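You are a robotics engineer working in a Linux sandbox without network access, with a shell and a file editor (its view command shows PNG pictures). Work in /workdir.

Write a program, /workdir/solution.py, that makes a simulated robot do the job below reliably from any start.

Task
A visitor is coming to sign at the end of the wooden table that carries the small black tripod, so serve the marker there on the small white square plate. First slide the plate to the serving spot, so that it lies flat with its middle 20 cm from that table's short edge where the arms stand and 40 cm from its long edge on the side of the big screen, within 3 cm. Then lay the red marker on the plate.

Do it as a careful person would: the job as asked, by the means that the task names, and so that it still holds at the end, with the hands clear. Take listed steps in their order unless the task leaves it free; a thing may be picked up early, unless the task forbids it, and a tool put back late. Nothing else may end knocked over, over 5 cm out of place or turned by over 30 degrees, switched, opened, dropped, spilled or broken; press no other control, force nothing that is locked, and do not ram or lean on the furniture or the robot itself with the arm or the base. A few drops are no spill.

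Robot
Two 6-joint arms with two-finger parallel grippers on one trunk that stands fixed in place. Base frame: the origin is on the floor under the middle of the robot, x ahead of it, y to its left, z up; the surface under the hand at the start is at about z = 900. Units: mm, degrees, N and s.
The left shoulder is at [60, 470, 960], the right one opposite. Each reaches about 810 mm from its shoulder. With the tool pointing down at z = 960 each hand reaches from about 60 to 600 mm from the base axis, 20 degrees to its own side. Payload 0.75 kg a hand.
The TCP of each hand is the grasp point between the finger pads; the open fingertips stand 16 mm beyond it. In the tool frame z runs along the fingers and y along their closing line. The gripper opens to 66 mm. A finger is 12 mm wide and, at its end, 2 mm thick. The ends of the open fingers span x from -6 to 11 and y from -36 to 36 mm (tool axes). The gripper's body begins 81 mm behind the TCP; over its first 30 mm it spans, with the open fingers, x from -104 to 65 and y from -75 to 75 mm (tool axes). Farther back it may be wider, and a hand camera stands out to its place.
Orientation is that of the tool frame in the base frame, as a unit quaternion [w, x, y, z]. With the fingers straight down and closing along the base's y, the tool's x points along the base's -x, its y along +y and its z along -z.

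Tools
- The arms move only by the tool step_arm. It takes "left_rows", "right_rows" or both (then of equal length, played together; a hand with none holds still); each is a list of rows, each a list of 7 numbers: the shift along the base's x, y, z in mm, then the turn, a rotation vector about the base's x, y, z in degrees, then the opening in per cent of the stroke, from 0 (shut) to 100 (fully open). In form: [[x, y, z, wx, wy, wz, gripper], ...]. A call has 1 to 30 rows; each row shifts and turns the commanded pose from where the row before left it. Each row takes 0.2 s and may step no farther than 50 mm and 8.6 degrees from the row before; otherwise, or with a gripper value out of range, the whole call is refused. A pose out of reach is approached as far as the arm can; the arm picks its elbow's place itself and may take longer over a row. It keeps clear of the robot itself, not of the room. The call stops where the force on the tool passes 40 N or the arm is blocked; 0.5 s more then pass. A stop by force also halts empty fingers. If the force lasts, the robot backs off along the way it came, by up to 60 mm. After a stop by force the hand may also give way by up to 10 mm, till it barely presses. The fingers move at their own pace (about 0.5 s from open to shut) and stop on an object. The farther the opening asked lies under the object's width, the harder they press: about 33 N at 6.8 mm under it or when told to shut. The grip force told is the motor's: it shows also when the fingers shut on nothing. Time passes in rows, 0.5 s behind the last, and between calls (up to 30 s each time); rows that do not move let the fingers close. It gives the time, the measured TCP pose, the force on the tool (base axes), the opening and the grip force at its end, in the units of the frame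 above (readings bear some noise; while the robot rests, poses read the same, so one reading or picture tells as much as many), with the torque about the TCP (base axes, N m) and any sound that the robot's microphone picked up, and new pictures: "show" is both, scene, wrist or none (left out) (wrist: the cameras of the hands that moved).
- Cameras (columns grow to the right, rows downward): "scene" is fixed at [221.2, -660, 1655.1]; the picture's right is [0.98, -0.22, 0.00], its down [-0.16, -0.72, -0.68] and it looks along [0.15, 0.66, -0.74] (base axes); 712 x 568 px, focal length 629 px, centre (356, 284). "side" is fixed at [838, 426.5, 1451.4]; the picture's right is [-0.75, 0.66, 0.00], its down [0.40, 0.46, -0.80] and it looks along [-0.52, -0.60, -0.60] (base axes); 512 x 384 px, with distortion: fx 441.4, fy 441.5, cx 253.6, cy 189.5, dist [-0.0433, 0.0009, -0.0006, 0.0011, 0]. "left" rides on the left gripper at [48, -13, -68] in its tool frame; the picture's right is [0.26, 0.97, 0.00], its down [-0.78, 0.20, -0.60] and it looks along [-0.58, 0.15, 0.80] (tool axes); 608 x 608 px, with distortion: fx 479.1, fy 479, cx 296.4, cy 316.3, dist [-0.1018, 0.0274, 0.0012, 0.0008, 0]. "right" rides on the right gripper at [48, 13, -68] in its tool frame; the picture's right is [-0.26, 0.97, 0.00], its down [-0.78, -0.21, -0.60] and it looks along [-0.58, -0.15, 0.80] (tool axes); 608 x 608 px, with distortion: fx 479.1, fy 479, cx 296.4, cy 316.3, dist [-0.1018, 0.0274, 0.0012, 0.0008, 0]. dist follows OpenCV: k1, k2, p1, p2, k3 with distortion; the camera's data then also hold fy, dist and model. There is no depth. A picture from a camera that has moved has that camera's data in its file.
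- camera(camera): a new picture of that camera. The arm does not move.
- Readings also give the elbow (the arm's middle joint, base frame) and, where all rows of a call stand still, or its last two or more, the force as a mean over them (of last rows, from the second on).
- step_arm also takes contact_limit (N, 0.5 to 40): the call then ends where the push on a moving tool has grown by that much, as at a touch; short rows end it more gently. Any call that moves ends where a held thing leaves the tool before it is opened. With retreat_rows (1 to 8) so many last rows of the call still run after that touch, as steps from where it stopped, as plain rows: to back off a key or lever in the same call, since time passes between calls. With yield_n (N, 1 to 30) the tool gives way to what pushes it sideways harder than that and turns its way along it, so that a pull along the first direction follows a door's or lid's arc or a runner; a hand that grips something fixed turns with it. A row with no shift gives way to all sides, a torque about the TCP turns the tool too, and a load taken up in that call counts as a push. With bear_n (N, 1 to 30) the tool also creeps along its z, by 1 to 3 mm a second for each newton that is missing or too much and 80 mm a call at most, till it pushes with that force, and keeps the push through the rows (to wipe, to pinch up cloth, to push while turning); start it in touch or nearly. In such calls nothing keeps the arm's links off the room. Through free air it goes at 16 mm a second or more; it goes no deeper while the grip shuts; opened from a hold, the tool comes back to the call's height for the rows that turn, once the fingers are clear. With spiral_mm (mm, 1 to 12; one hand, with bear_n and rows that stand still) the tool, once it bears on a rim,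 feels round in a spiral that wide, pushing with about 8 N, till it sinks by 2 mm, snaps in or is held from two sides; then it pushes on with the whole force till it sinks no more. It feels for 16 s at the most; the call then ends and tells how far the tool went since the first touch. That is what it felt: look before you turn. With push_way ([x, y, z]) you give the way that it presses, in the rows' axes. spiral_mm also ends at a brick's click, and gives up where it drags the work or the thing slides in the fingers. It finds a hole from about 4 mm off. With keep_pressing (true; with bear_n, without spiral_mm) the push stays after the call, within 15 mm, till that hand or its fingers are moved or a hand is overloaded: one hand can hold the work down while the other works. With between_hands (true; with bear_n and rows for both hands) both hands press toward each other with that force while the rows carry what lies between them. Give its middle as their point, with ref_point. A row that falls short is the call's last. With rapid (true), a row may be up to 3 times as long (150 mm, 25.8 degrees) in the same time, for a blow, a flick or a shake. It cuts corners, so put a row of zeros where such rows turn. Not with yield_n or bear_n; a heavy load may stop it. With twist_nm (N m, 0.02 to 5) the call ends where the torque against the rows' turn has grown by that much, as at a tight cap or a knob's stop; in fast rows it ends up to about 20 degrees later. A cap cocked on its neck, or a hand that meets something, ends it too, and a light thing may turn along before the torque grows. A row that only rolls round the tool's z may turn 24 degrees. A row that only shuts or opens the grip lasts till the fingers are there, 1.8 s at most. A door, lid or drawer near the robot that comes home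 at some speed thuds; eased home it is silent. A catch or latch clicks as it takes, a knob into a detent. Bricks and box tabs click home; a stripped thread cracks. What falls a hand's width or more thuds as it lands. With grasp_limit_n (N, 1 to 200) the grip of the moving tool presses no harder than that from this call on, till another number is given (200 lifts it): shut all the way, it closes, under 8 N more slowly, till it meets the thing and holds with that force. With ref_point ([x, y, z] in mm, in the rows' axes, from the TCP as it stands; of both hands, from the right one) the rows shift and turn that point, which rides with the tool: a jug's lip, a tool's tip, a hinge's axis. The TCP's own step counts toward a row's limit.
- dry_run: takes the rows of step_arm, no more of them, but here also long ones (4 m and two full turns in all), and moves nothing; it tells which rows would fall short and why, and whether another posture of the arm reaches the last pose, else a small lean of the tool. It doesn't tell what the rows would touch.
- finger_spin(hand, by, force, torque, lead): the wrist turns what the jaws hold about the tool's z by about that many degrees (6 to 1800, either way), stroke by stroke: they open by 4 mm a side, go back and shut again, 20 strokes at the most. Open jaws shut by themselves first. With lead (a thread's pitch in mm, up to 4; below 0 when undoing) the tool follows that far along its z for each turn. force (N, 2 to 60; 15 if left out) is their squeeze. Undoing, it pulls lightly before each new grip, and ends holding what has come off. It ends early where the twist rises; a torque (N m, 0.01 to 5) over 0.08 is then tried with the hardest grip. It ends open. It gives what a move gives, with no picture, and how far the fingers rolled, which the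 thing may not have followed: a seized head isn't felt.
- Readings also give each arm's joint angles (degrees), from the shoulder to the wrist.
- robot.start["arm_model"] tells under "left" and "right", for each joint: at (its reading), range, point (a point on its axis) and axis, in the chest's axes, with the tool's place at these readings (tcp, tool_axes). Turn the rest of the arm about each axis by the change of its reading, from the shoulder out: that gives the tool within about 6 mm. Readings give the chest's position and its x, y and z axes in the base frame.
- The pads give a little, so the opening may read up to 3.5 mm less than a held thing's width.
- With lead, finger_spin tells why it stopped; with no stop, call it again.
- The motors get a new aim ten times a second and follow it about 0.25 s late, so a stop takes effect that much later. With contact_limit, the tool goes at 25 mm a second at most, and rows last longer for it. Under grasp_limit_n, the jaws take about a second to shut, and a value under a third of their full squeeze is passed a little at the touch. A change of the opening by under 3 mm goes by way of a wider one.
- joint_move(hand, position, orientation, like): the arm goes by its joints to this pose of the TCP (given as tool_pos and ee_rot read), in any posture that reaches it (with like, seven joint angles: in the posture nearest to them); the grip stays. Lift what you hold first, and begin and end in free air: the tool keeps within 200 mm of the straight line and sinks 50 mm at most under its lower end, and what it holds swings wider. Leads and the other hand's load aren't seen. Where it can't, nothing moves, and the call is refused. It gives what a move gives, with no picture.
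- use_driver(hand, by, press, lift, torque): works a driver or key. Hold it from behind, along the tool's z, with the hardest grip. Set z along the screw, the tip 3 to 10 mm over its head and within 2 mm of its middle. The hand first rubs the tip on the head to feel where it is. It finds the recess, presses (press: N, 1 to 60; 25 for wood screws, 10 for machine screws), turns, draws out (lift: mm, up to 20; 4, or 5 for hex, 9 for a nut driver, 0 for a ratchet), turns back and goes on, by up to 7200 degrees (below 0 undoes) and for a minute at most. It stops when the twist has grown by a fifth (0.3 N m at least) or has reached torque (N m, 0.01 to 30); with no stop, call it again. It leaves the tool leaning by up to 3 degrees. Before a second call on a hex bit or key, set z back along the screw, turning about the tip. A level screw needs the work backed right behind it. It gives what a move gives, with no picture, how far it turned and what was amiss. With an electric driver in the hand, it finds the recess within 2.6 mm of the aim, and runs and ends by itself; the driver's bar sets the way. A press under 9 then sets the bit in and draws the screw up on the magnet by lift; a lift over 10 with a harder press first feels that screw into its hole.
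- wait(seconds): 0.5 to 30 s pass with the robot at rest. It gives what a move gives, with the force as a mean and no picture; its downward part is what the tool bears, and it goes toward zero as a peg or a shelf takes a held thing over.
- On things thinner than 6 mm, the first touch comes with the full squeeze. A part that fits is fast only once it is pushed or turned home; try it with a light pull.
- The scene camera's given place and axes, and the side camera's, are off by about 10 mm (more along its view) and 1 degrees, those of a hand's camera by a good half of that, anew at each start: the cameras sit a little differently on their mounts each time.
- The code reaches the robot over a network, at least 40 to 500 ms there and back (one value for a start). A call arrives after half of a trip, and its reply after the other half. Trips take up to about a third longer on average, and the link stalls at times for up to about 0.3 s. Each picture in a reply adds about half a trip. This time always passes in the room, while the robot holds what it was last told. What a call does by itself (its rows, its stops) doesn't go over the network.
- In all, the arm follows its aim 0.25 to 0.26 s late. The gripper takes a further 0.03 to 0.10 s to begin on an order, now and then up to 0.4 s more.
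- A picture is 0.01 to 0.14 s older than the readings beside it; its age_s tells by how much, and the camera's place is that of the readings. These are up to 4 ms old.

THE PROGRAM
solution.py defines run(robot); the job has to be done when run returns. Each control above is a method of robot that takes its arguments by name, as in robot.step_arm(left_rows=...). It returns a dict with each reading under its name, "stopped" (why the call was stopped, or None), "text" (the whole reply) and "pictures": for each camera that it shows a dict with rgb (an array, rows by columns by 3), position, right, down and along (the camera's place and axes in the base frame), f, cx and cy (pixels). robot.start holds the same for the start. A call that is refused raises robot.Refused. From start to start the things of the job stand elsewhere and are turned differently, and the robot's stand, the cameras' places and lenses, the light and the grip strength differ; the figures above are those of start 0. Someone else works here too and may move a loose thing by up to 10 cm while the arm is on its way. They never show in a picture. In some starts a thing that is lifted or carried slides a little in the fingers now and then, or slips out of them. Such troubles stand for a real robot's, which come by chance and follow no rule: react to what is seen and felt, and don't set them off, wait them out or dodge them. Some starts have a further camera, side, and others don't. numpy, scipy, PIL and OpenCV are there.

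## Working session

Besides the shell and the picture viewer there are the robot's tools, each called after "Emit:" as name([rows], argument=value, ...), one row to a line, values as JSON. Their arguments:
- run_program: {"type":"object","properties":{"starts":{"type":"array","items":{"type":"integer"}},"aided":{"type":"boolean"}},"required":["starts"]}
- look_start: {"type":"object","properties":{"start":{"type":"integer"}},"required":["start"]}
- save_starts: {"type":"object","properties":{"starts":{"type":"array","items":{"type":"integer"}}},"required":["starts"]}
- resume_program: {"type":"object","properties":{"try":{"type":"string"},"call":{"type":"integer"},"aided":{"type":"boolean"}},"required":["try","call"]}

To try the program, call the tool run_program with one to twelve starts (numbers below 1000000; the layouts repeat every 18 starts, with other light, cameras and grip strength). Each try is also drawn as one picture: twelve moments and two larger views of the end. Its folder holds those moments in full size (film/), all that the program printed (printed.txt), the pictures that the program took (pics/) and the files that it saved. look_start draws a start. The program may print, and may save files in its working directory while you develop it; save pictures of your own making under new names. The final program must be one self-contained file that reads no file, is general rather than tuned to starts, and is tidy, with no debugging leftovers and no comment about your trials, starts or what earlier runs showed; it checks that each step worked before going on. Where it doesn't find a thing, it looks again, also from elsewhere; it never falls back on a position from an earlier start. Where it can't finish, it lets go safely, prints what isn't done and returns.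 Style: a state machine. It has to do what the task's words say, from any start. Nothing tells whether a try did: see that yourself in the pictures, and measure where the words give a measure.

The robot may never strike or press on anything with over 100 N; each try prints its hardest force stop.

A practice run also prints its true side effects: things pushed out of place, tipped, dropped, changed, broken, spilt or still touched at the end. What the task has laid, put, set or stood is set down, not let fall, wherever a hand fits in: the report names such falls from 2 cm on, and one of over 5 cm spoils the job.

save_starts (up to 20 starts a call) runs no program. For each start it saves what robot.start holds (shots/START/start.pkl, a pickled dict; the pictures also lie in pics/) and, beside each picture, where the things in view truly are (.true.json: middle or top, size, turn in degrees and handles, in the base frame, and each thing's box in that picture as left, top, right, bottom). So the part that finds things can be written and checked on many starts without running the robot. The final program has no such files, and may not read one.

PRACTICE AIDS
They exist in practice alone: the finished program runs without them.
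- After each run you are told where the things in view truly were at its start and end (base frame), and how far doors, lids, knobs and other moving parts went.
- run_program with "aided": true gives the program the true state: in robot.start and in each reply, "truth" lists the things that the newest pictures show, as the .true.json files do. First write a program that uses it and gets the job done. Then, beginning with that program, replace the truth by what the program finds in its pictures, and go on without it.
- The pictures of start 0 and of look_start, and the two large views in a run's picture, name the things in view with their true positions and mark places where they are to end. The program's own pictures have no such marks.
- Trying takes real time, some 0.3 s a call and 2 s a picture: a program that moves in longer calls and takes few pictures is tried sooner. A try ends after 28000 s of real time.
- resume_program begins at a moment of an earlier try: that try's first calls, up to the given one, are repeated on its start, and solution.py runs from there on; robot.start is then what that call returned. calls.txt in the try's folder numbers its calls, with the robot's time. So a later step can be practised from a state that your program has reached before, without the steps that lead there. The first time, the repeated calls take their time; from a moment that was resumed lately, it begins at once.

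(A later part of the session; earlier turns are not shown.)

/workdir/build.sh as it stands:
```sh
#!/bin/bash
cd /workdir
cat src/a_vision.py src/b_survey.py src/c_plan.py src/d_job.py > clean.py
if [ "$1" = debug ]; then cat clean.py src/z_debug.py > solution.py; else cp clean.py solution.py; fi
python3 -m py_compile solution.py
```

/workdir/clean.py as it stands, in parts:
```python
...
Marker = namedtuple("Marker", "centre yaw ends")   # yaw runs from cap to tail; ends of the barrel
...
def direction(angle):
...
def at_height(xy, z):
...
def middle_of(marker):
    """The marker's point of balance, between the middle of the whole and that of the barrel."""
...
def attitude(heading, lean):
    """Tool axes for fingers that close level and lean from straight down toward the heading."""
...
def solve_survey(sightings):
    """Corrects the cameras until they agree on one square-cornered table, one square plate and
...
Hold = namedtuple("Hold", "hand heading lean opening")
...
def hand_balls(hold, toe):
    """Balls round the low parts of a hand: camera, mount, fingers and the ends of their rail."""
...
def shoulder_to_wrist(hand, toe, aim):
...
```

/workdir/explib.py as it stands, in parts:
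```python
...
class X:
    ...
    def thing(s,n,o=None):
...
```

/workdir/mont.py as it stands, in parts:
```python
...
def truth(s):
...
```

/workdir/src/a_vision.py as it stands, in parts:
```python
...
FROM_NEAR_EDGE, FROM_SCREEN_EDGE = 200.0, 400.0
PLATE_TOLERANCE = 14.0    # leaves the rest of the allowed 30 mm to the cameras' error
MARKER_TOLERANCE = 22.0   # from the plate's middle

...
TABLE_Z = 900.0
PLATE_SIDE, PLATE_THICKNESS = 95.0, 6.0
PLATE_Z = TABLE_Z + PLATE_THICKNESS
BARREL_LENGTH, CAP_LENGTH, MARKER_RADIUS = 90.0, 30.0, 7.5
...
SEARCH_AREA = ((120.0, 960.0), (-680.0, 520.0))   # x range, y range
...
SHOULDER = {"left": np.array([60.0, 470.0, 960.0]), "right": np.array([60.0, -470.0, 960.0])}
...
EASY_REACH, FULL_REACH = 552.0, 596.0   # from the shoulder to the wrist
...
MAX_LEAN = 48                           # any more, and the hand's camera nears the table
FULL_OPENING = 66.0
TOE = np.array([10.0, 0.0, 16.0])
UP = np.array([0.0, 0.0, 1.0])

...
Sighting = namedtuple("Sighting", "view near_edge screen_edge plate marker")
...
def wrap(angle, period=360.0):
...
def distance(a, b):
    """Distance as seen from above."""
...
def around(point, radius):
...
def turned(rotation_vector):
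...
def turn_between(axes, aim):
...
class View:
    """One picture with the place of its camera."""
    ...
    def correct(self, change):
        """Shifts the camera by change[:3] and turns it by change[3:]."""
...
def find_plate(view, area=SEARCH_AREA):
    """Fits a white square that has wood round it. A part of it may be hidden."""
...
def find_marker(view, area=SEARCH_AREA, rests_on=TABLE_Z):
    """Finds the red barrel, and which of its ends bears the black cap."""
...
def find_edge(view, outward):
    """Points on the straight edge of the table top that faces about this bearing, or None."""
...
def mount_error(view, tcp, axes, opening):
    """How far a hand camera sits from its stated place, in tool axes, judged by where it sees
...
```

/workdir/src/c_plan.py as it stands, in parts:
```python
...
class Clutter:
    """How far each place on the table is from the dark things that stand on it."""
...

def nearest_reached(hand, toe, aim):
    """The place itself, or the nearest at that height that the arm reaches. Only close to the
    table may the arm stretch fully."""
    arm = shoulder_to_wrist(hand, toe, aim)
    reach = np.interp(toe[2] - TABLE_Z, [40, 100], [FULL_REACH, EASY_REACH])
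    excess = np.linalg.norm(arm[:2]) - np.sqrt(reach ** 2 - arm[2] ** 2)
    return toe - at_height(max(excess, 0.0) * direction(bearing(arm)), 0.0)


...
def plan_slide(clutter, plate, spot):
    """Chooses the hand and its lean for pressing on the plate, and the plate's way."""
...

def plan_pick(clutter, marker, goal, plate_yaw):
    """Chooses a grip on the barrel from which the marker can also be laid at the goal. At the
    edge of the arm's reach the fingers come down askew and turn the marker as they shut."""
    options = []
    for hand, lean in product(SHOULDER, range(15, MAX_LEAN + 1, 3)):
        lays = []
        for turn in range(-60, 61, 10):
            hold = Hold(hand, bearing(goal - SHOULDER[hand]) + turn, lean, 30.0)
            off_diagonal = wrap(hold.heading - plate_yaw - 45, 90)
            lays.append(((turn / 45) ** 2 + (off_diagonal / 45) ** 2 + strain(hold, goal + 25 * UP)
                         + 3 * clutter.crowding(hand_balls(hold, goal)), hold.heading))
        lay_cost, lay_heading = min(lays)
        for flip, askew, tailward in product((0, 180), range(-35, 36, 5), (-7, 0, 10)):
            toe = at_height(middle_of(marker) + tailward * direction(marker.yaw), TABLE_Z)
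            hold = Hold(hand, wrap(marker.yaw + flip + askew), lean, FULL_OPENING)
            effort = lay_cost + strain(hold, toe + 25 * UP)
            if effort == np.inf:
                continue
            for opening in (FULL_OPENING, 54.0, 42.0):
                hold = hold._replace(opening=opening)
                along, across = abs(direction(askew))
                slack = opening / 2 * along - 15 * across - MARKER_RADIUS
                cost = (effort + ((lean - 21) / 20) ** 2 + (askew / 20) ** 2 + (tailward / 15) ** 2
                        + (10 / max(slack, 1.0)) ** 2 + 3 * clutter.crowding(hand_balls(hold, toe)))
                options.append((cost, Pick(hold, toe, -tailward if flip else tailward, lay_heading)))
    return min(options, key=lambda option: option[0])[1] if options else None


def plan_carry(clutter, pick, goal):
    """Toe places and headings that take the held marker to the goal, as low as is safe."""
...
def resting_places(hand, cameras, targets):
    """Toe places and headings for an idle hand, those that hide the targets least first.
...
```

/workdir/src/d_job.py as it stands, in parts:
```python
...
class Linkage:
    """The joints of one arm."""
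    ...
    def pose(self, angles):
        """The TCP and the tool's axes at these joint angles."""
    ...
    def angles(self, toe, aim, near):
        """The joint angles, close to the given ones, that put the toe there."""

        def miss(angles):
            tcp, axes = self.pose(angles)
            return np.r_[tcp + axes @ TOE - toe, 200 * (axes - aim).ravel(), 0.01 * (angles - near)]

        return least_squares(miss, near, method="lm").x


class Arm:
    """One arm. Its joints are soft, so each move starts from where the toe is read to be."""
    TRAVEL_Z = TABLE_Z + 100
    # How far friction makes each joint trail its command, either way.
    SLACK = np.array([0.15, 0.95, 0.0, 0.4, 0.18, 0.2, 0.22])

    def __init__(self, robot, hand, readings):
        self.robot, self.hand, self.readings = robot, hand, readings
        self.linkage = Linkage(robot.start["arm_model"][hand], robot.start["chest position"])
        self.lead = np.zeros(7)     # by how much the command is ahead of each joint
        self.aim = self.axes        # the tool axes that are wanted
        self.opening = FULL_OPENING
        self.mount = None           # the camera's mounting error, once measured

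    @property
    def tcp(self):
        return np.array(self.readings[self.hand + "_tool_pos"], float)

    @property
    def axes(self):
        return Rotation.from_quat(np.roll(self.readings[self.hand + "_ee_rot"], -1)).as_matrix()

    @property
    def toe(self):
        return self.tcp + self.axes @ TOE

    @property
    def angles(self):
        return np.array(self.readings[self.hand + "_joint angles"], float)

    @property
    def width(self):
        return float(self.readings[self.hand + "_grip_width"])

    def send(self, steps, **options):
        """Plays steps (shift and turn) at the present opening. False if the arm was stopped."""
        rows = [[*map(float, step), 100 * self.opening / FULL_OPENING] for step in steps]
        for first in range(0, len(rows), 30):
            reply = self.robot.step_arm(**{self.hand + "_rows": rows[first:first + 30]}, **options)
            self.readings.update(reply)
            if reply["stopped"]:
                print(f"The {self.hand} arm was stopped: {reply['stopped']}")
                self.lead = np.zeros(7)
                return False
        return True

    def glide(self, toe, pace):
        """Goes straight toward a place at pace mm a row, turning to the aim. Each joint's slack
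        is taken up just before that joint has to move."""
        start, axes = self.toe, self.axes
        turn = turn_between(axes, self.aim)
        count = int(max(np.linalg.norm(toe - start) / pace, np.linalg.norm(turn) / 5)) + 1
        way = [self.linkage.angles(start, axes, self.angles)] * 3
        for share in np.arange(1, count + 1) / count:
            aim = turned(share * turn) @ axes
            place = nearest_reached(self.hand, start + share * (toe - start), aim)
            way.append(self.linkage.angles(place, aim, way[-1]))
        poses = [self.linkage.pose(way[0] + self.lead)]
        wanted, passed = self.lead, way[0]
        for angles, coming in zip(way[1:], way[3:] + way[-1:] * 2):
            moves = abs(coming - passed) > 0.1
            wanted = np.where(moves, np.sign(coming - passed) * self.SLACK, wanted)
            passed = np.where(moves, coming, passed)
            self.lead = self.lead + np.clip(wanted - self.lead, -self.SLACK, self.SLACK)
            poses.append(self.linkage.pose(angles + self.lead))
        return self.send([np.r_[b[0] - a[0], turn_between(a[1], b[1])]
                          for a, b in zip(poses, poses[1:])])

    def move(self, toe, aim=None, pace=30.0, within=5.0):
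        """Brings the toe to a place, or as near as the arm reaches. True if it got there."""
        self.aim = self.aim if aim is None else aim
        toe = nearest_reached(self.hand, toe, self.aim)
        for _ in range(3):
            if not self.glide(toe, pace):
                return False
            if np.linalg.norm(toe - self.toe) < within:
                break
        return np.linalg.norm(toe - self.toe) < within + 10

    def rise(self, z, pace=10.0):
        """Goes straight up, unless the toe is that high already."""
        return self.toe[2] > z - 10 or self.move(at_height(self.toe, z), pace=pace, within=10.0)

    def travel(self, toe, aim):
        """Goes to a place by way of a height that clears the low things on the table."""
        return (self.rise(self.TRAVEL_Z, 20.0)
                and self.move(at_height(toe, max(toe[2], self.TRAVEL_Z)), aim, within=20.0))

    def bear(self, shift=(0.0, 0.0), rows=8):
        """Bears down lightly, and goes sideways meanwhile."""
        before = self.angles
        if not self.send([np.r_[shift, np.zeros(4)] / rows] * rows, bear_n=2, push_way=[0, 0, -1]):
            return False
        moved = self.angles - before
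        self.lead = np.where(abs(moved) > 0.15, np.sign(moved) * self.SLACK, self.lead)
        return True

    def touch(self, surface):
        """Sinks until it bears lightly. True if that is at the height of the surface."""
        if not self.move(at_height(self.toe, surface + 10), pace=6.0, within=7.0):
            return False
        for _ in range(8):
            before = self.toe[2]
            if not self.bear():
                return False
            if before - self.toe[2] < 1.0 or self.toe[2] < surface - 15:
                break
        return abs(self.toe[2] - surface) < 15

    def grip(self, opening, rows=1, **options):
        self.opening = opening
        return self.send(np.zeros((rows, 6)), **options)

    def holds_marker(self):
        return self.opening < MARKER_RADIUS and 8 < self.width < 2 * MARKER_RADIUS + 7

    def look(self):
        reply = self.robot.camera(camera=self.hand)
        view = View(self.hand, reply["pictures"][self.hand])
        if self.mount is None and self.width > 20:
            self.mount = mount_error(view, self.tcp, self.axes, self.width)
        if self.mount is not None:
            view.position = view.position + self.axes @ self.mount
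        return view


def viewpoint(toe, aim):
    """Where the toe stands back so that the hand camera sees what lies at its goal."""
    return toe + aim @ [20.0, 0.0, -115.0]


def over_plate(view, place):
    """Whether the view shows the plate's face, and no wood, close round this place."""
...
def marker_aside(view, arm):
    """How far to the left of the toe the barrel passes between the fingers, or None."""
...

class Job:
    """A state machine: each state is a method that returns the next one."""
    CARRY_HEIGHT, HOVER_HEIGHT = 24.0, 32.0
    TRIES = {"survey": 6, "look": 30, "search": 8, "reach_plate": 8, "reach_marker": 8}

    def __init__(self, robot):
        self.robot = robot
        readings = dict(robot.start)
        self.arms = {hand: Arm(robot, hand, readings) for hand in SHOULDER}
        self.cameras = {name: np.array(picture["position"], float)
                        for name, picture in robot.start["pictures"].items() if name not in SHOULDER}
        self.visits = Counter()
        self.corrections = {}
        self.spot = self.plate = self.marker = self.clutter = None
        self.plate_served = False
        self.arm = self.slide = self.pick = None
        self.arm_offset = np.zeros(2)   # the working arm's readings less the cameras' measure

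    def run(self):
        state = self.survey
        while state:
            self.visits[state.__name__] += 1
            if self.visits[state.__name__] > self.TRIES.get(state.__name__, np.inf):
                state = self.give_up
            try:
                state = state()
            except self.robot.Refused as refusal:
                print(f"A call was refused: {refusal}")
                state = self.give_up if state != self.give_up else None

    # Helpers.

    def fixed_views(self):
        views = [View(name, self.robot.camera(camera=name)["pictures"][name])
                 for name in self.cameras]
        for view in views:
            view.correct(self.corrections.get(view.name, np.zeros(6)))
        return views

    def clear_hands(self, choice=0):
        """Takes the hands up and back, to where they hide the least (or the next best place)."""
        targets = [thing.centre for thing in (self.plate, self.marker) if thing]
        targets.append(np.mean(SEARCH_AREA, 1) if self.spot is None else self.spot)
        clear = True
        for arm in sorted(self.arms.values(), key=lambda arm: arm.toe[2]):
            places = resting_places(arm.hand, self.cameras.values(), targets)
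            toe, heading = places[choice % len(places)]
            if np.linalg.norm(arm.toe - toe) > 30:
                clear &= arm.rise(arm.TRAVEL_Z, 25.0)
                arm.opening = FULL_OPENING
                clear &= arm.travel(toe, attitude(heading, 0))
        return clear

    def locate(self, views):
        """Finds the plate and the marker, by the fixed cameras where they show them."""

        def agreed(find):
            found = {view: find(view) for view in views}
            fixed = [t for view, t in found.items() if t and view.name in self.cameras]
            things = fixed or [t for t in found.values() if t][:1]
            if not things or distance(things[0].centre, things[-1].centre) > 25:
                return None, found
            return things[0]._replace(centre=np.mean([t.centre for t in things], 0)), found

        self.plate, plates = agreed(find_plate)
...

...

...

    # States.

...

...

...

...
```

```bash
cd /workdir && cat ev4.py sh.py && ls runs && cat exp3.py | head -80
```

```text
import sys,time
from mont import load,truth,mont
from clean import *
ims=[]
for s in map(int,sys.argv[1:]):
    d=load(s);T=truth(s); t0=time.time()
    V=[View(c,p) for c,p in d['pictures'].items()]
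    S=[Sighting(v,*((find_edge(v,180),find_edge(v,-90)) if v.name not in SHOULDER else (None,None)),find_plate(v),find_marker(v)) for v in V]
    spot,ch=solve_survey(S)
    for v in V: v.correct(ch[v.name])
    V.sort(key=lambda v:v.name in SHOULDER)
    p=find_plate(V[0]) or find_plate(V[1]);m=find_marker(V[0]) or find_marker(V[1]); C=Clutter(V,m); t1=time.time()
    sl=plan_slide(C,p,spot); t2=time.time(); goal=at_height(spot,PLATE_Z); pk=plan_pick(C,m,goal,p.yaw); t3=time.time(); ca=plan_carry(C,pk,goal)
    r=lambda h,t:round(np.linalg.norm(shoulder_to_wrist(h.hand,t,attitude(h.heading,h.lean))))
    H=lambda h:f'{h.hand[0]} h{h.heading:.0f} l{h.lean} o{h.opening:.0f}'
    print(s,spot.round(),H(sl.hold),'r',r(sl.hold,goal),(sl.route[1]-p.centre).round(),'|',H(pk.hold),'a',pk.ahead,'lay',round(pk.lay_heading),'r',r(pk.hold,pk.toe),'gap',C.gaps(hand_balls(pk.hold,pk.toe)).min().round(),'| z',ca[0][0][2],[(r(pk.hold._replace(heading=h),t),round(C.gaps(hand_balls(pk.hold._replace(heading=h,opening=15),t)).min())) for t,h in ca],round(time.time()-t3,1))
    im=cv2.cvtColor(np.clip(C.room*8,0,255).astype(np.uint8),cv2.COLOR_GRAY2BGR)
    f=lambda q:(int((q[1]+680)/3),int((q[0]-120)/3))
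    cv2.polylines(im,[np.array([f(p.centre+67*direction(p.yaw+45+90*i)) for i in range(4)])],True,(255,0,0))
    cv2.polylines(im,[np.array([f(q) for q in sl.route])],False,(255,0,0))
    cv2.polylines(im,[np.array([f(q) for q,_ in ca])],False,(0,0,255))
    cv2.line(im,f(m.centre-60*direction(m.yaw)),f(m.centre+60*direction(m.yaw)),(0,0,255),3)
    for b in hand_balls(pk.hold,pk.toe): cv2.circle(im,f(b),int(b[3]/3),(0,160,0))
    ims.append(np.ascontiguousarray(im[::-1,::-1]))
cv2.imwrite('pics/t.png',mont(ims,4))
import pickle,sys,numpy as np
from PIL import Image,ImageDraw
run=sys.argv[1]; L=pickle.load(open(f'runs/{run}/log.pkl','rb'))
idx=[int(a) for a in sys.argv[2:]]; cols=min(4,len(idx)); S=360 if cols>2 else 560
im=Image.new('RGB',(cols*S,S*((len(idx)+cols-1)//cols))); d=ImageDraw.Draw(im)
for k,i in enumerate(idx):
    p=list(L[i][2]['pictures'].values())[0]; a=Image.fromarray(np.array(p['rgb'],np.uint8)); a.thumbnail((S,S))
    im.paste(a,(k%cols*S,k//cols*S)); d.text((k%cols*S+3,k//cols*S+3),str(i),fill='cyan')
im.save('pics/t.png')
002_start16
003_start0
004_start0
008_start0
009_start0
009_start20
010_start0
010_start11
011_start11
012_start11
013_start0
import numpy as np
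from scipy.spatial.transform import Rotation
def run(robot):
    def st(tag,rows,**k):
        o=robot.step_arm(left_rows=rows,**k)
        R=Rotation.from_quat(np.roll(o['left_ee_rot'],-1)).as_matrix(); toe=np.array(o['left_tool_pos'])+R@[10,0,16]
        print(tag,toe.round(1),'w',o['left_grip_width'],'g',o['left_grasp_force'],o.get('heard') or '',o['stopped'] or '')
    Z=[0,0,0,0,0,0,0]
    for lim in (2,3,5,8,12):
        st(f'lim {lim}',[Z]*4,grasp_limit_n=lim)
        st(' down',[[0,0,-6 if lim==2 else -8,0,0,0,0]]*3)
        for k in range(4): st(' bear',[Z]*8,bear_n=2,push_way=[0,0,-1])
        st(' up',[[0,0,8,0,0,0,0]]*4)
        T={t['name']:t for t in robot.camera(camera='left')['truth']}
        print('   ',[(T[n]['centre'],T[n]['tilt']) for n in('red marker','marker cap') if n in T])
```

View /workdir/start0/pics/000_scene.png

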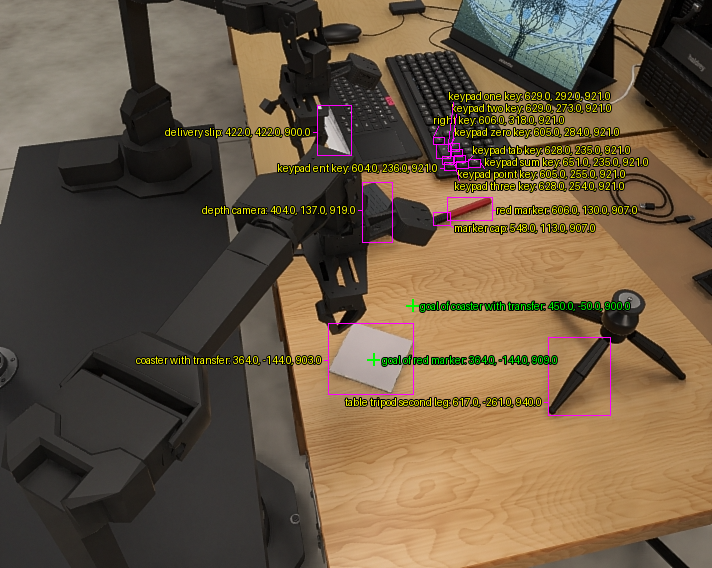

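```bash
cd /workdir && ./build.sh && python3 ev4.py 11 29 47 7 25 43 1 2 && python3 - <<'E'
from mont import load,truth
for s in (11,7):
    T=truth(s)
    for k,v in T.items():
        if any(w in k for w in ('depth','marker','coaster','slip')): print(s,k,v)
E
```

```text
11 [548. -53.] r h41 l33 o24 r 549 [ 16. 104.] | l h-19 l48 o66 a -7 lay -47 r 573 gap -4.0 | z 942.0 [(581, 21), (571, 15), (564, 14), (564, 21), (570, 53)] 0.3
29 [554. -49.] r h40 l33 o24 r 556 [ 18. 103.] | l h-19 l48 o66 a -7 lay -46 r 577 gap -4.0 | z 942.0 [(585, 21), (567, 15), (562, 14), (563, 19), (572, 49)] 0.3
47 [546. -52.] r h41 l33 o24 r 548 [ 16. 102.] | l h-18 l48 o66 a -7 lay -47 r 573 gap -7.0 | z 942.0 [(581, 20), (570, 15), (562, 15), (562, 24), (568, 54)] 0.3
7 [548.  50.] r h47 l48 o24 r 568 [-17.  10.] | l h1 l48 o66 a 10 lay -51 r 556 gap 5.0 | z 930.0 [(561, 23), (572, 27), (543, 26), (525, 36), (518, 48)] 0.3
25 [541.  59.] r h48 l48 o24 r 570 [-17.  10.] | l h12 l45 o66 a 0 lay -50 r 559 gap 7.0 | z 930.0 [(566, 24), (548, 19), (536, 28), (513, 35), (507, 46)] 0.3
43 [544.  45.] r h47 l48 o24 r 562 [-17.  10.] | l h1 l45 o66 a 10 lay -51 r 562 gap 9.0 | z 936.0 [(569, 31), (558, 18), (551, 29), (533, 36), (529, 57)] 0.3
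1 [501.   1.] r h47 l33 o24 r 552 [ 31. 125.] | l h16 l48 o66 a 0 lay -47 r 560 gap 16.0 | z 930.0 [(565, 25), (548, 30), (521, 30), (506, 35), (504, 50)] 0.3
2 [448.  47.] r h53 l33 o24 r 553 [19. 60.] | l h15 l27 o66 a 0 lay -57 r 545 gap 40.0 | z 930.0 [(554, 57), (542, 48), (536, 53), (517, 63), (515, 69)] 0.3
11 coaster with transfer {'name': 'coaster with transfer', 'centre': [515.0, -254.0, 903.0], 'size': [95.0, 95.0, 6.0], 'yaw': -38.0, 'tilt': 0, 'foot_top_z': [900.0, 906.0], 'box': [175, 150, 212, 178]}
11 red marker {'name': 'red marker', 'centre': [706.0, 130.0, 907.0], 'size': [15.0, 15.0, 90.0], 'yaw': -74.0, 'tilt': 90, 'foot_top_z': [897.0, 917.0], 'box': [210, 288, 240, 323]}
11 depth camera {'name': 'depth camera', 'centre': [504.0, 137.0, 919.0], 'size': [100.0, 126.0, 38.0], 'yaw': -74.0, 'tilt': 0, 'foot_top_z': [900.0, 938.0], 'box': [264, 223, 329, 287]}
11 marker cap {'name': 'marker cap', 'centre': [648.0, 113.0, 907.0], 'size': [16.0, 16.0, 30.0], 'yaw': -74.0, 'tilt': 90, 'foot_top_z': [897.0, 918.0], 'box': [235, 277, 248, 291]}
11 delivery slip {'name': 'delivery slip', 'centre': [522.0, 422.0, 900.0], 'corners': [[565.0, 321.0, 901.0], [539.0, 530.0, 900.0], [479.0, 523.0, 900.0], [505.0, 314.0, 901.0]], 'top_z': 901.0, 'own_corners': [[479.0, 523.0, 900.0], [505.0, 314.0, 901.0], [565.0, 321.0, 901.0], [539.0, 530.0, 900.0]], 'lies_open': 1.0, 'box': [346, 311, 441, 388]}
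7 coaster with transfer {'name': 'coaster with transfer', 'centre': [607.0, -216.0, 903.0], 'size': [95.0, 95.0, 6.0], 'yaw': -21.0, 'tilt': 0, 'foot_top_z': [900.0, 906.0], 'box': [281, 252, 317, 281]}
7 red marker {'name': 'red marker', 'centre': [706.0, 230.0, 907.0], 'size': [15.0, 15.0, 90.0], 'yaw': -74.0, 'tilt': 90, 'foot_top_z': [897.0, 917.0], 'box': [281, 165, 304, 175]}
7 depth camera {'name': 'depth camera', 'centre': [504.0, 237.0, 919.0], 'size': [100.0, 126.0, 38.0], 'yaw': -74.0, 'tilt': 0, 'foot_top_z': [900.0, 938.0], 'box': [216, 157, 258, 189]}
7 marker cap {'name': 'marker cap', 'centre': [648.0, 213.0, 907.0], 'size': [16.0, 16.0, 30.0], 'yaw': -74.0, 'tilt': 90, 'foot_top_z': [897.0, 918.0], 'box': [273, 172, 282, 178]}
```

View /workdir/pics/t.png

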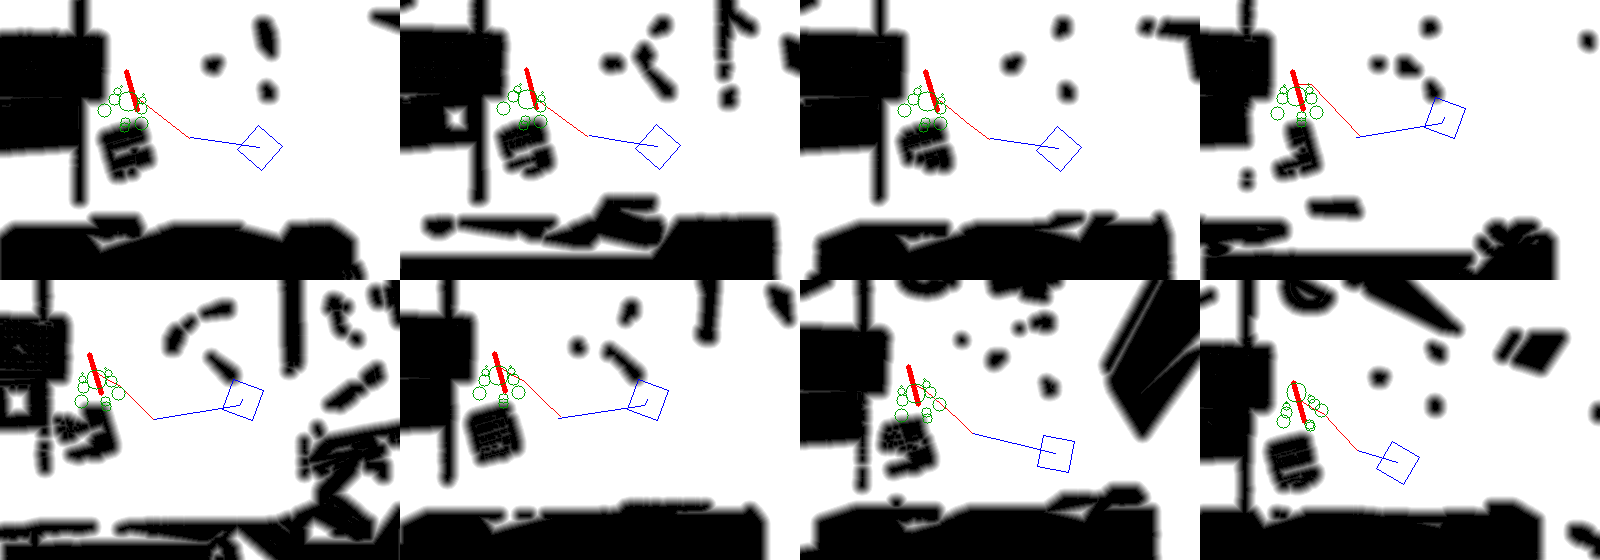

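```bash
cd /workdir && cat > t.py <<'E'
from clean import *
def truegap(balls,c):
    a=(balls[:,:2]-c)@direction(16); b=(balls[:,:2]-c)@direction(106)
    d=np.hypot(np.hypot(np.clip(abs(a)-63,0,None),np.clip(abs(b)-50,0,None)),np.clip(balls[:,2]-938,0,None))
    return (d-balls[:,3]).min()
for name,off in (('11',(100,0)),('7',(100,100)),('1',(50,50)),('0',(0,0))):
    m=Marker(np.array([606,130.])+off-15*direction(16),16,None); c=np.array([404,137.])+off
    print(name)
    for lean in ((48,45) if name=='11' else (45,42,39,36) if name=='7' else (42,36,30)):
        for tail in (0,10):
            row=[]
            for ask in (0,-10,-20,-25,-30,-35):
                h=Hold('left',16+ask,lean,66); toe=at_height(middle_of(m)+tail*direction(16),900)
                row.append(f"{np.linalg.norm(shoulder_to_wrist('left',toe,attitude(h.heading,lean))):.0f}/{truegap(hand_balls(h,toe),c):.0f}")
            print('  lean',lean,'tail',tail,' '.join(f'{r:8}' for r in row))
E
python3 t.py
```

```text
11
  lean 48 tail 0 630/15   611/-1   595/-0   589/2    584/5    581/8   
  lean 48 tail 10 636/19   617/7    601/8    595/10   591/14   587/18  
  lean 45 tail 0 636/18   618/5    603/6    597/7    593/10   590/13  
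  lean 45 tail 10 642/22   624/12   609/13   604/15   600/18   597/22  
7
  lean 45 tail 0 582/18   566/5    554/6    550/7    548/10   547/13  
  lean 45 tail 10 589/22   573/12   562/13   558/15   556/18   555/22  
  lean 42 tail 0 589/22   574/11   564/12   560/13   558/16   557/19  
  lean 42 tail 10 596/27   581/18   571/19   568/21   565/23   564/27  
  lean 39 tail 0 597/26   583/17   573/17   570/19   568/22   567/24  
  lean 39 tail 10 604/32   590/24   581/25   577/26   575/29   574/32  
  lean 36 tail 0 604/29   592/21   583/21   580/22   578/25   577/28  
  lean 36 tail 10 611/37   599/30   590/30   588/32   586/34   585/37  
1
  lean 42 tail 0 574/22   557/11   544/12   539/13   535/16   532/19  
  lean 42 tail 10 580/27   563/18   550/19   546/21   542/23   540/27  
  lean 36 tail 0 588/29   573/21   562/21   558/22   555/25   553/28  
  lean 36 tail 10 594/37   580/30   569/30   565/32   562/34   560/37  
  lean 30 tail 0 602/36   591/29   582/29   579/30   576/32   574/35  
  lean 30 tail 10 609/44   597/38   589/38   585/39   583/41   581/44  
0
  lean 42 tail 0 567/22   548/11   533/12   526/13   521/16   517/19  
  lean 42 tail 10 572/27   553/18   538/19   532/21   527/23   523/27  
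  lean 36 tail 0 579/29   563/21   550/21   545/22   540/25   537/28  
  lean 36 tail 10 584/37   569/30   556/30   551/32   546/34   543/37  
  lean 30 tail 0 592/36   579/29   568/29   564/30   561/32   558/35  
  lean 30 tail 10 598/44   585/38   574/38   570/39   567/41   564/44  
```

```bash
cd /workdir && python3 - <<'E'
import re
def sub(path, a, b, n=1):
    s=open(path).read(); assert s.count(a)>=1, a; open(path,'w').write(s.replace(a,b) if n==0 else s.replace(a,b,n))
A,C,D='src/a_vision.py','src/c_plan.py','src/d_job.py'
sub(A,'''PLATE_TOLERANCE = 14.0    # leaves the rest of the allowed 30 mm to the cameras' error
''','''PLATE_AIM = 12.0          # a plate farther off than this is slid once more
PLATE_TOLERANCE = 23.0    # leaves the rest of the allowed 30 mm to the cameras' error
''')
sub(A,'''FULL_OPENING = 66.0
''','''FULL_OPENING = 66.0
FIRM_GRIP, LIGHT_GRIP, FULL_GRIP = 15, 2, 200   # limits of the squeeze, in N
''')
sub(C,'''def nearest_reached(hand, toe, aim):
    """The place itself, or the nearest at that height that the arm reaches. Only close to the
    table may the arm stretch fully."""
    arm = shoulder_to_wrist(hand, toe, aim)
    reach = np.interp(toe[2] - TABLE_Z, [40, 100], [FULL_REACH, EASY_REACH])
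''','''def nearest_reached(hand, toe, aim, limit=FULL_REACH):
    """The place itself, or the nearest at that height that the arm reaches. Only close to the
    table may the arm stretch to the limit."""
    arm = shoulder_to_wrist(hand, toe, aim)
    reach = np.interp(toe[2] - TABLE_Z, [40, 100], [max(limit, EASY_REACH), EASY_REACH])
''')
sub(C,'''+ (10 / max(slack, 1.0)) ** 2 + 3 * clutter''','''+ (10 / max(slack, 1.0)) ** 2 + 8 * clutter''')
sub(C,'''range(-35, 36, 5), (-7, 0, 10)):''','''range(-35, 36, 5), (-20, 0, 10)):''')

s=open(D).read()
i=s.index('class Arm:'); j=s.index('def viewpoint')
s=s[:i]+'''class Arm:
    """One arm. Its joints are soft, so each move starts from where the toe is read to be."""
    TRAVEL_Z = TABLE_Z + 100

    def __init__(self, robot, hand, readings):
        self.robot, self.hand, self.readings = robot, hand, readings
        self.linkage = Linkage(robot.start["arm_model"][hand], robot.start["chest position"])
        self.lead = np.zeros(7)     # by how much the command is ahead of each joint
        self.aim = self.axes        # the tool axes that are wanted
        self.opening = FULL_OPENING
        self.mount = None           # the camera's mounting error, once measured

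    @property
    def tcp(self):
        return np.array(self.readings[self.hand + "_tool_pos"], float)

    @property
    def axes(self):
        return Rotation.from_quat(np.roll(self.readings[self.hand + "_ee_rot"], -1)).as_matrix()

    @property
    def toe(self):
        return self.tcp + self.axes @ TOE

    @property
    def angles(self):
        return np.array(self.readings[self.hand + "_joint angles"], float)

    @property
    def width(self):
        return float(self.readings[self.hand + "_grip_width"])

    @property
    def stretch(self):
        return float(np.linalg.norm(shoulder_to_wrist(self.hand, self.toe, self.axes)))

    def send(self, steps, **options):
        """Plays steps (shift and turn) at the present opening. False if the arm was stopped."""
        rows = [[*map(float, step), 100 * self.opening / FULL_OPENING] for step in steps]
        for first in range(0, len(rows), 30):
            reply = self.robot.step_arm(**{self.hand + "_rows": rows[first:first + 30]}, **options)
            self.readings.update(reply)
            if reply["stopped"]:
                print(f"The {self.hand} arm was stopped: {reply['stopped']}")
                self.lead = np.zeros(7)
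                return False
        return True

    def glide(self, toe, pace):
        """Goes straight toward a place at pace mm a row, turning to the aim. Each joint's slack
        is taken up just before that joint has to move."""
        start, axes = self.toe, self.axes
        turn = turn_between(axes, self.aim)
        count = int(max(np.linalg.norm(toe - start) / pace, np.linalg.norm(turn) / 5)) + 1
        way = [self.linkage.angles(start, axes, self.angles)] * 3
        for share in np.arange(1, count + 1) / count:
            aim = turned(share * turn) @ axes
            place = nearest_reached(self.hand, start + share * (toe - start), aim)
            way.append(self.linkage.angles(place, aim, way[-1]))
        way += way[-1:] * 2
        poses = [self.linkage.pose(way[0] + self.lead)]
        wanted, passed = self.lead, way[0]
        for angles, coming in zip(way[1:], way[3:] + way[-1:] * 2):
            moves, slack = abs(coming - passed) > 0.1, self.linkage.slack(angles)
            wanted = np.where(moves, np.sign(coming - passed) * slack, wanted)
            passed = np.where(moves, coming, passed)
            self.lead = self.lead + np.clip(wanted - self.lead, -slack, slack)
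            poses.append(self.linkage.pose(angles + self.lead))
        return self.send([np.r_[b[0] - a[0], turn_between(a[1], b[1])]
                          for a, b in zip(poses, poses[1:])])

    def move(self, toe, aim=None, pace=30.0, within=5.0):
        """Brings the toe to a place, or as near as the arm reaches. True if it got there.
        Far stretched, the arm may stop at its own friction, and tries again."""
        self.aim = self.aim if aim is None else aim
        toe = nearest_reached(self.hand, toe, self.aim)
        for _ in range(3):
            stretched = self.stretch > EASY_REACH + 20
            if not self.glide(toe, pace) and not stretched:
                return False
            if np.linalg.norm(toe - self.toe) < within:
                break
        return np.linalg.norm(toe - self.toe) < within + 10

    def rise(self, z, pace=8.0):
        """Goes up without stretching any farther, unless the toe is that high already."""
        above = nearest_reached(self.hand, at_height(self.toe, z), self.aim, self.stretch - 2)
        return self.toe[2] > z - 8 or self.move(above, pace=pace, within=8.0)

    def travel(self, toe, aim):
        """Goes to a place by way of a height that clears the low things on the table."""
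        return (self.rise(self.TRAVEL_Z, 20.0)
                and self.move(at_height(toe, max(toe[2], self.TRAVEL_Z)), aim, within=20.0))

    def bear(self, shift=(0.0, 0.0), rows=8):
        """Bears down lightly, and goes sideways meanwhile."""
        before = self.angles
        if not self.send([np.r_[shift, np.zeros(4)] / rows] * rows, bear_n=2, push_way=[0, 0, -1]):
            return False
        moved = self.angles - before
        self.lead = np.where(abs(moved) > 0.15, np.sign(moved) * self.linkage.slack(before),
                             self.lead)
        return True

    def hover(self, place, height):
        return self.move(place + height * UP, pace=12.0 if height > 20 else 6.0, within=7.0)

    def touch(self, surface):
        """Sinks until it bears lightly. True if that is at the height of the surface."""
        for _ in range(10):
            before = self.toe[2]
            if not self.bear():
                return False
            if before - self.toe[2] < 1.0 or self.toe[2] < surface - 15:
                break
        return abs(self.toe[2] - surface) < 15

    def grip(self, opening, squeeze, rows=2):
        self.opening = opening
        return self.send(np.zeros((rows, 6)), grasp_limit_n=squeeze)

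    def holds_marker(self):
        return self.opening < MARKER_RADIUS and 8 < self.width < 2 * MARKER_RADIUS + 7

    def look(self):
        reply = self.robot.camera(camera=self.hand)
        view = View(self.hand, reply["pictures"][self.hand])
        if self.mount is None and self.width > 20:
            self.mount = mount_error(view, self.tcp, self.axes, self.width)
        if self.mount is not None:
            view.position = view.position + self.axes @ self.mount
        return view


'''+s[j:]
s=s.replace('''        return least_squares(miss, near, method="lm").x
''','''        return least_squares(miss, near, method="lm").x

    @staticmethod
    def slack(angles):
        """How far friction makes each joint trail its command, either way. The shoulder's grows
        as the arm leans out."""
        return np.array([0.15, 0.88 + 0.008 * angles[1], 0.0, 0.5, 0.18, 0.2, 0.22])
''')
i=s.index('class Job:')
s=s[:i]+'''class Job:
    """A state machine: each state is a method that returns the next one."""
    VIEW_HEIGHT, HOVER_HEIGHT, CREEP_HEIGHT = 47.0, 32.0, 11.0
    TRIES = {"survey": 6, "look": 30, "search": 10, "reach_plate": 8, "reach_marker": 8}

    def __init__(self, robot):
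        self.robot = robot
        readings = dict(robot.start)
        self.arms = {hand: Arm(robot, hand, readings) for hand in SHOULDER}
        self.cameras = {name: np.array(picture["position"], float)
                        for name, picture in robot.start["pictures"].items() if name not in SHOULDER}
        self.visits = Counter()
        self.corrections = {}
        self.spot = self.plate = self.marker = self.clutter = None
        self.plate_served = False
        self.marker_home = None         # where the marker last lay on the bare table
        self.arm = self.slide = self.pick = self.goal = None
        self.arm_offset = np.zeros(3)   # the working arm's readings less the cameras' measure

    def run(self):
        state = self.survey
        while state:
            self.visits[state.__name__] += 1
            if self.visits[state.__name__] > self.TRIES.get(state.__name__, np.inf):
                state = self.give_up
            try:
                state = state()
            except self.robot.Refused as refusal:
                print(f"A call was refused: {refusal}")
                state = self.give_up if state != self.give_up else None

    # Helpers.

    def fixed_views(self):
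        views = [View(name, self.robot.camera(camera=name)["pictures"][name])
                 for name in self.cameras]
        for view in views:
            view.correct(self.corrections.get(view.name, np.zeros(6)))
        return views

    def clear_hands(self, choice=0):
        """Takes the hands up and back, to where they hide the least (or the next best place)."""
        targets = [thing.centre for thing in (self.plate, self.marker) if thing]
        targets.append(np.mean(SEARCH_AREA, 1) if self.spot is None else self.spot)
        clear = True
        for arm in sorted(self.arms.values(), key=lambda arm: arm.toe[2]):
            places = resting_places(arm.hand, self.cameras.values(), targets)
            toe, heading = places[choice % len(places)]
            if np.linalg.norm(arm.toe - toe) > 30:
                clear &= arm.rise(arm.TRAVEL_Z, 20.0)
                arm.opening = FULL_OPENING
                clear &= arm.travel(toe, attitude(heading, 0))
        return clear

    def locate(self):
        """Finds the plate and the marker, by the fixed cameras where they show them."""
        views = self.fixed_views() + [arm.look() for arm in self.arms.values()]

        def agreed(find):
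            found = {view: find(view) for view in views}
            fixed = [t for view, t in found.items() if t and view.name in self.cameras]
            things = fixed or [t for t in found.values() if t][:1]
            if not things or distance(things[0].centre, things[-1].centre) > 25:
                return None, found
            return things[0]._replace(centre=np.mean([t.centre for t in things], 0)), found

        self.plate, plates = agreed(find_plate)
        self.marker, markers = agreed(find_marker)
        if self.marker_on_plate():
            self.marker, markers = agreed(lambda view: find_marker(view, rests_on=PLATE_Z))
        elif self.marker and self.plate and not self.marker_on_plate(1.5 * PLATE_SIDE):
            self.marker_home = middle_of(self.marker)
        # A hand camera helps to map the clutter once it is lined up with the others.
        lined_up = [view for view in views if view.name in self.cameras]
        for view in views:
            shifts = [thing.centre - seen[view].centre for thing, seen
                      in ((self.plate, plates), (self.marker, markers)) if thing and seen[view]]
            if view.name in SHOULDER and shifts and np.linalg.norm(shifts[0]) < 45:
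                view.position = view.position + at_height(np.mean(shifts, 0), 0.0)
                lined_up.append(view)
        self.clutter = Clutter(lined_up, self.marker)

    def marker_on_plate(self, within=PLATE_SIDE / 2):
        return bool(self.plate and self.marker
                    and distance(middle_of(self.marker), self.plate.centre) < within)

    def plate_has_moved(self):
        """Whether the fixed cameras show the plate elsewhere than at the last look."""
        plates = [find_plate(view, around(self.plate.centre, 200)) for view in self.fixed_views()]
        shifts = [distance(plate.centre, self.plate.centre) for plate in plates if plate]
        return bool(shifts) and min(shifts) > PLATE_AIM

    def release(self, place):
        """Sets the held marker down, opens gently and lifts the fingers off. It lands in a light
        grip, in which it settles level without its cap being wrenched."""
        arm = self.arm
        arm.hover(place, self.CREEP_HEIGHT + 3)
        arm.grip(0.0, LIGHT_GRIP, rows=4)
        arm.touch(place[2])
        arm.grip(2 * MARKER_RADIUS + 4, LIGHT_GRIP)
        for opening in (24.0, 32.0):
            arm.grip(opening, FULL_GRIP)
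        arm.rise(place[2] + self.HOVER_HEIGHT, pace=6.0)

    # States.

    def survey(self):
        """Measures the table's corner, and with it the spot and the cameras' errors."""
        attempt = self.visits["survey"] - 1
        if attempt:
            self.clear_hands(attempt - 1)
        sightings = [Sighting(view, find_edge(view, 180), find_edge(view, -90),
                              find_plate(view), find_marker(view)) for view in self.fixed_views()]
        for arm in self.arms.values():
            view = arm.look()
            sightings.append(Sighting(view, None, None, find_plate(view), find_marker(view)))
        solved = solve_survey(sightings)
        if not solved:
            return self.survey
        self.spot, self.corrections = solved
        return self.look

    def look(self):
        """With the hands out of the way, sees how things lie."""
        self.clear_hands()
        self.locate()
        return self.choose

    def search(self):
        """Looks again with the arms elsewhere."""
        self.clear_hands(self.visits["search"])
        self.locate()
        return self.choose

    def choose(self):
        """Takes up the first step that is not done. The marker is taken off a plate that has to
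        be slid again."""
        if not self.plate:
            return self.search
        settled = self.plate_served or self.visits["slide_plate"] >= 3
        self.plate_served = (distance(self.plate.centre, self.spot)
                             < (PLATE_TOLERANCE if settled else PLATE_AIM))
        if self.plate_served:
            if self.marker_on_plate(MARKER_TOLERANCE):
                return self.finish
            self.goal = at_height(self.plate.centre, PLATE_Z)
        elif self.marker_on_plate() and self.marker_home is not None:
            self.goal = at_height(self.marker_home, TABLE_Z)
        else:
            return self.reach_plate
        return self.reach_marker if self.marker else self.search

    def reach_plate(self):
        """Puts the fingertips on the plate's middle."""
        self.slide = plan_slide(self.clutter, self.plate, self.spot)
        if not self.slide:
            return self.search
        hold = self.slide.hold
        self.arm = arm = self.arms[hold.hand]
        aim, centre = attitude(hold.heading, hold.lean), self.plate.centre
        if not arm.travel(viewpoint(at_height(centre, PLATE_Z), aim), aim):
            return self.look
        seen = find_plate(arm.look(), around(centre, 150))
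        if not seen or distance(seen.centre, centre) > 40:
            return self.look
        arm.opening = hold.opening
        place = at_height(seen.centre, PLATE_Z)
        if (arm.hover(place, self.HOVER_HEIGHT) and over_plate(arm.look(), arm.toe)
                and arm.hover(place, self.CREEP_HEIGHT) and arm.touch(PLATE_Z)
                and over_plate(arm.look(), arm.toe)):
            return self.slide_plate
        return self.look

    def slide_plate(self):
        """Bears lightly on the plate and takes it along to the spot."""
        arm = self.arm
        offset = arm.toe[:2] - self.plate.centre
        for place in self.slide.route[1:] + [self.spot] * 2:
            shift = place + offset - arm.toe[:2]
            length = np.linalg.norm(shift)
            if length > 4 and not (arm.bear(shift, rows=int(length / 6) + 2)
                                   and over_plate(arm.look(), arm.toe)):
                break
        arm.rise(PLATE_Z + self.HOVER_HEIGHT, pace=6.0)
        return self.look

    def reach_marker(self):
        """Brings the open fingers down on both sides of the barrel."""
        surface = PLATE_Z if self.marker_on_plate() else TABLE_Z
        self.pick = pick = plan_pick(self.clutter, self.marker, surface, self.goal, self.plate.yaw)
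        if not pick:
            return self.search
        self.arm = arm = self.arms[pick.hold.hand]
        aim = attitude(pick.hold.heading, pick.hold.lean)
        arm.opening = pick.hold.opening
        if not arm.travel(viewpoint(pick.toe, aim), aim):
            return self.look
        for height in (self.VIEW_HEIGHT, self.HOVER_HEIGHT, self.CREEP_HEIGHT):
            seen = find_marker(arm.look(), around(self.marker.centre, 150), surface)
            if (not seen or distance(seen.centre, self.marker.centre) > 40
                    or abs(wrap(seen.yaw - self.marker.yaw, 180)) > 15):
                return self.look
            self.arm_offset = at_height(seen.centre - self.marker.centre, 0.0)
            if not arm.hover(pick.toe + self.arm_offset, height):
                return self.look
        if not arm.touch(surface):
            return self.look
        aside = marker_aside(arm.look(), arm)
        if aside is None or abs(aside) > arm.width / 2 - MARKER_RADIUS or self.plate_has_moved():
            return self.look
        return self.grasp_marker

    def grasp_marker(self):
        arm = self.arm
        self.arm_offset = arm.toe - self.pick.toe
        arm.grip(0.0, FIRM_GRIP, rows=4)
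        return self.carry_marker if arm.holds_marker() else self.put_back

    def carry_marker(self):
        """Carries it low, so that it could not fall far, until it hangs over its goal."""
        arm = self.arm
        (lifted, _), *route = plan_carry(self.clutter, self.pick, self.goal)
        if not (arm.rise(lifted[2] + self.arm_offset[2]) and arm.holds_marker()):
            return self.put_back
        for place, heading in route:
            aim = attitude(heading, self.pick.hold.lean)
            if not (arm.move(place + self.arm_offset, aim, pace=12.0, within=12.0)
                    and arm.holds_marker()):
                return self.put_back
        return self.lay_marker

    def lay_marker(self):
        arm, pick = self.arm, self.pick
        if self.plate_served and (self.plate_has_moved() or not over_plate(arm.look(), arm.toe)):
            return self.put_back
        self.release(self.goal + self.arm_offset + at_height(pick.ahead * direction(pick.lay_heading), 0.0))
        return self.look

    def put_back(self):
        """Sets the marker down where it lay, if it is still in the hand."""
        arm, pick = self.arm, self.pick
        place = pick.toe + self.arm_offset
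        if arm.holds_marker():
            arm.rise(place[2] + self.HOVER_HEIGHT)
            arm.move(place + self.HOVER_HEIGHT * UP, attitude(pick.hold.heading, pick.hold.lean), 12.0)
        if arm.holds_marker():
            self.release(place)
        else:
            arm.grip(32.0, FULL_GRIP)
        return self.look

    def finish(self):
        print(f"Done: the plate lies {distance(self.plate.centre, self.spot):.0f} mm from the spot, the "
              f"marker {distance(middle_of(self.marker), self.plate.centre):.0f} mm from its middle.")

    def give_up(self):
        if self.arm and self.arm.holds_marker():
            self.release(at_height(self.arm.toe, TABLE_Z))
        self.clear_hands()
        if not self.plate_served:
            print("Not done: the plate is not known to lie at the serving spot.")
        if not self.marker_on_plate(MARKER_TOLERANCE):
            print("Not done: the marker is not known to lie on the middle of the plate.")


def run(robot):
    Job(robot).run()
'''
open(D,'w').write(s)
sub(C,'def plan_pick(clutter, marker, goal, plate_yaw):','def plan_pick(clutter, marker, surface, goal, plate_yaw):')
sub(C,'tailward * direction(marker.yaw), TABLE_Z)','tailward * direction(marker.yaw), surface)')
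sub('ev4.py','plan_pick(C,m,goal,p.yaw)','plan_pick(C,m,900.,goal,p.yaw)')
E
./build.sh debug && python3 ev4.py 11 29 47 7 25 43 1 2 0 4
```

```text
11 [548. -53.] r h41 l33 o24 r 549 [ 16. 104.] | l h-19 l48 o66 a 0 lay -47 r 578 gap 2.0 | z 942.0 [(586, 28), (568, 17), (563, 14), (566, 22), (577, 58)] 0.3
29 [554. -49.] r h40 l33 o24 r 556 [ 18. 103.] | l h-19 l48 o66 a 0 lay -46 r 582 gap 1.0 | z 942.0 [(590, 28), (570, 18), (564, 14), (567, 20), (578, 54)] 0.3
47 [546. -52.] r h41 l33 o24 r 548 [ 16. 102.] | l h-18 l48 o66 a 0 lay -47 r 577 gap -1.0 | z 942.0 [(585, 26), (568, 15), (562, 14), (565, 23), (575, 57)] 0.3
7 [548.  50.] r h47 l48 o24 r 568 [-17.  10.] | l h-14 l42 o66 a 10 lay -51 r 563 gap 17.0 | z 936.0 [(571, 36), (564, 21), (561, 22), (545, 39), (539, 62)] 0.3
25 [541.  59.] r h48 l48 o24 r 570 [-17.  10.] | l h-8 l39 o66 a 10 lay -50 r 562 gap 18.0 | z 930.0 [(569, 33), (561, 20), (556, 23), (541, 39), (537, 63)] 0.3
43 [544.  45.] r h47 l48 o24 r 562 [-17.  10.] | l h-14 l42 o66 a 10 lay -51 r 560 gap 17.0 | z 936.0 [(568, 36), (562, 21), (559, 24), (544, 38), (539, 62)] 0.4
1 [501.   1.] r h47 l33 o24 r 552 [ 31. 125.] | l h-4 l39 o66 a 10 lay -47 r 559 gap 20.0 | z 930.0 [(566, 37), (561, 22), (559, 34), (546, 46), (545, 67)] 0.3
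2 [448.  47.] r h53 l33 o24 r 553 [19. 60.] | l h15 l27 o66 a 0 lay -57 r 545 gap 40.0 | z 930.0 [(554, 57), (542, 48), (536, 53), (517, 63), (515, 69)] 0.3
0 [448. -57.] r h47 l24 o24 r 510 [42. 46.] | l h-4 l36 o66 a 10 lay -64 r 557 gap 25.0 | z 930.0 [(564, 39), (560, 26), (561, 26), (556, 37), (558, 40), (567, 56)] 0.4
4 [446. -53.] r h47 l24 o24 r 511 [60. 63.] | l h1 l36 o66 a 10 lay -54 r 560 gap 26.0 | z 930.0 [(567, 41), (563, 31), (553, 41), (553, 47), (562, 69)] 0.4
```

```bash
cd /workdir && ./build.sh debug && grep -n "def plan_pick\|def hover\|def release\|def plate_has_moved" solution.py
```

```text
515:def plan_pick(clutter, marker, surface, goal, plate_yaw):
725:    def hover(self, place, height):
864:    def plate_has_moved(self):
870:    def release(self, place):
```

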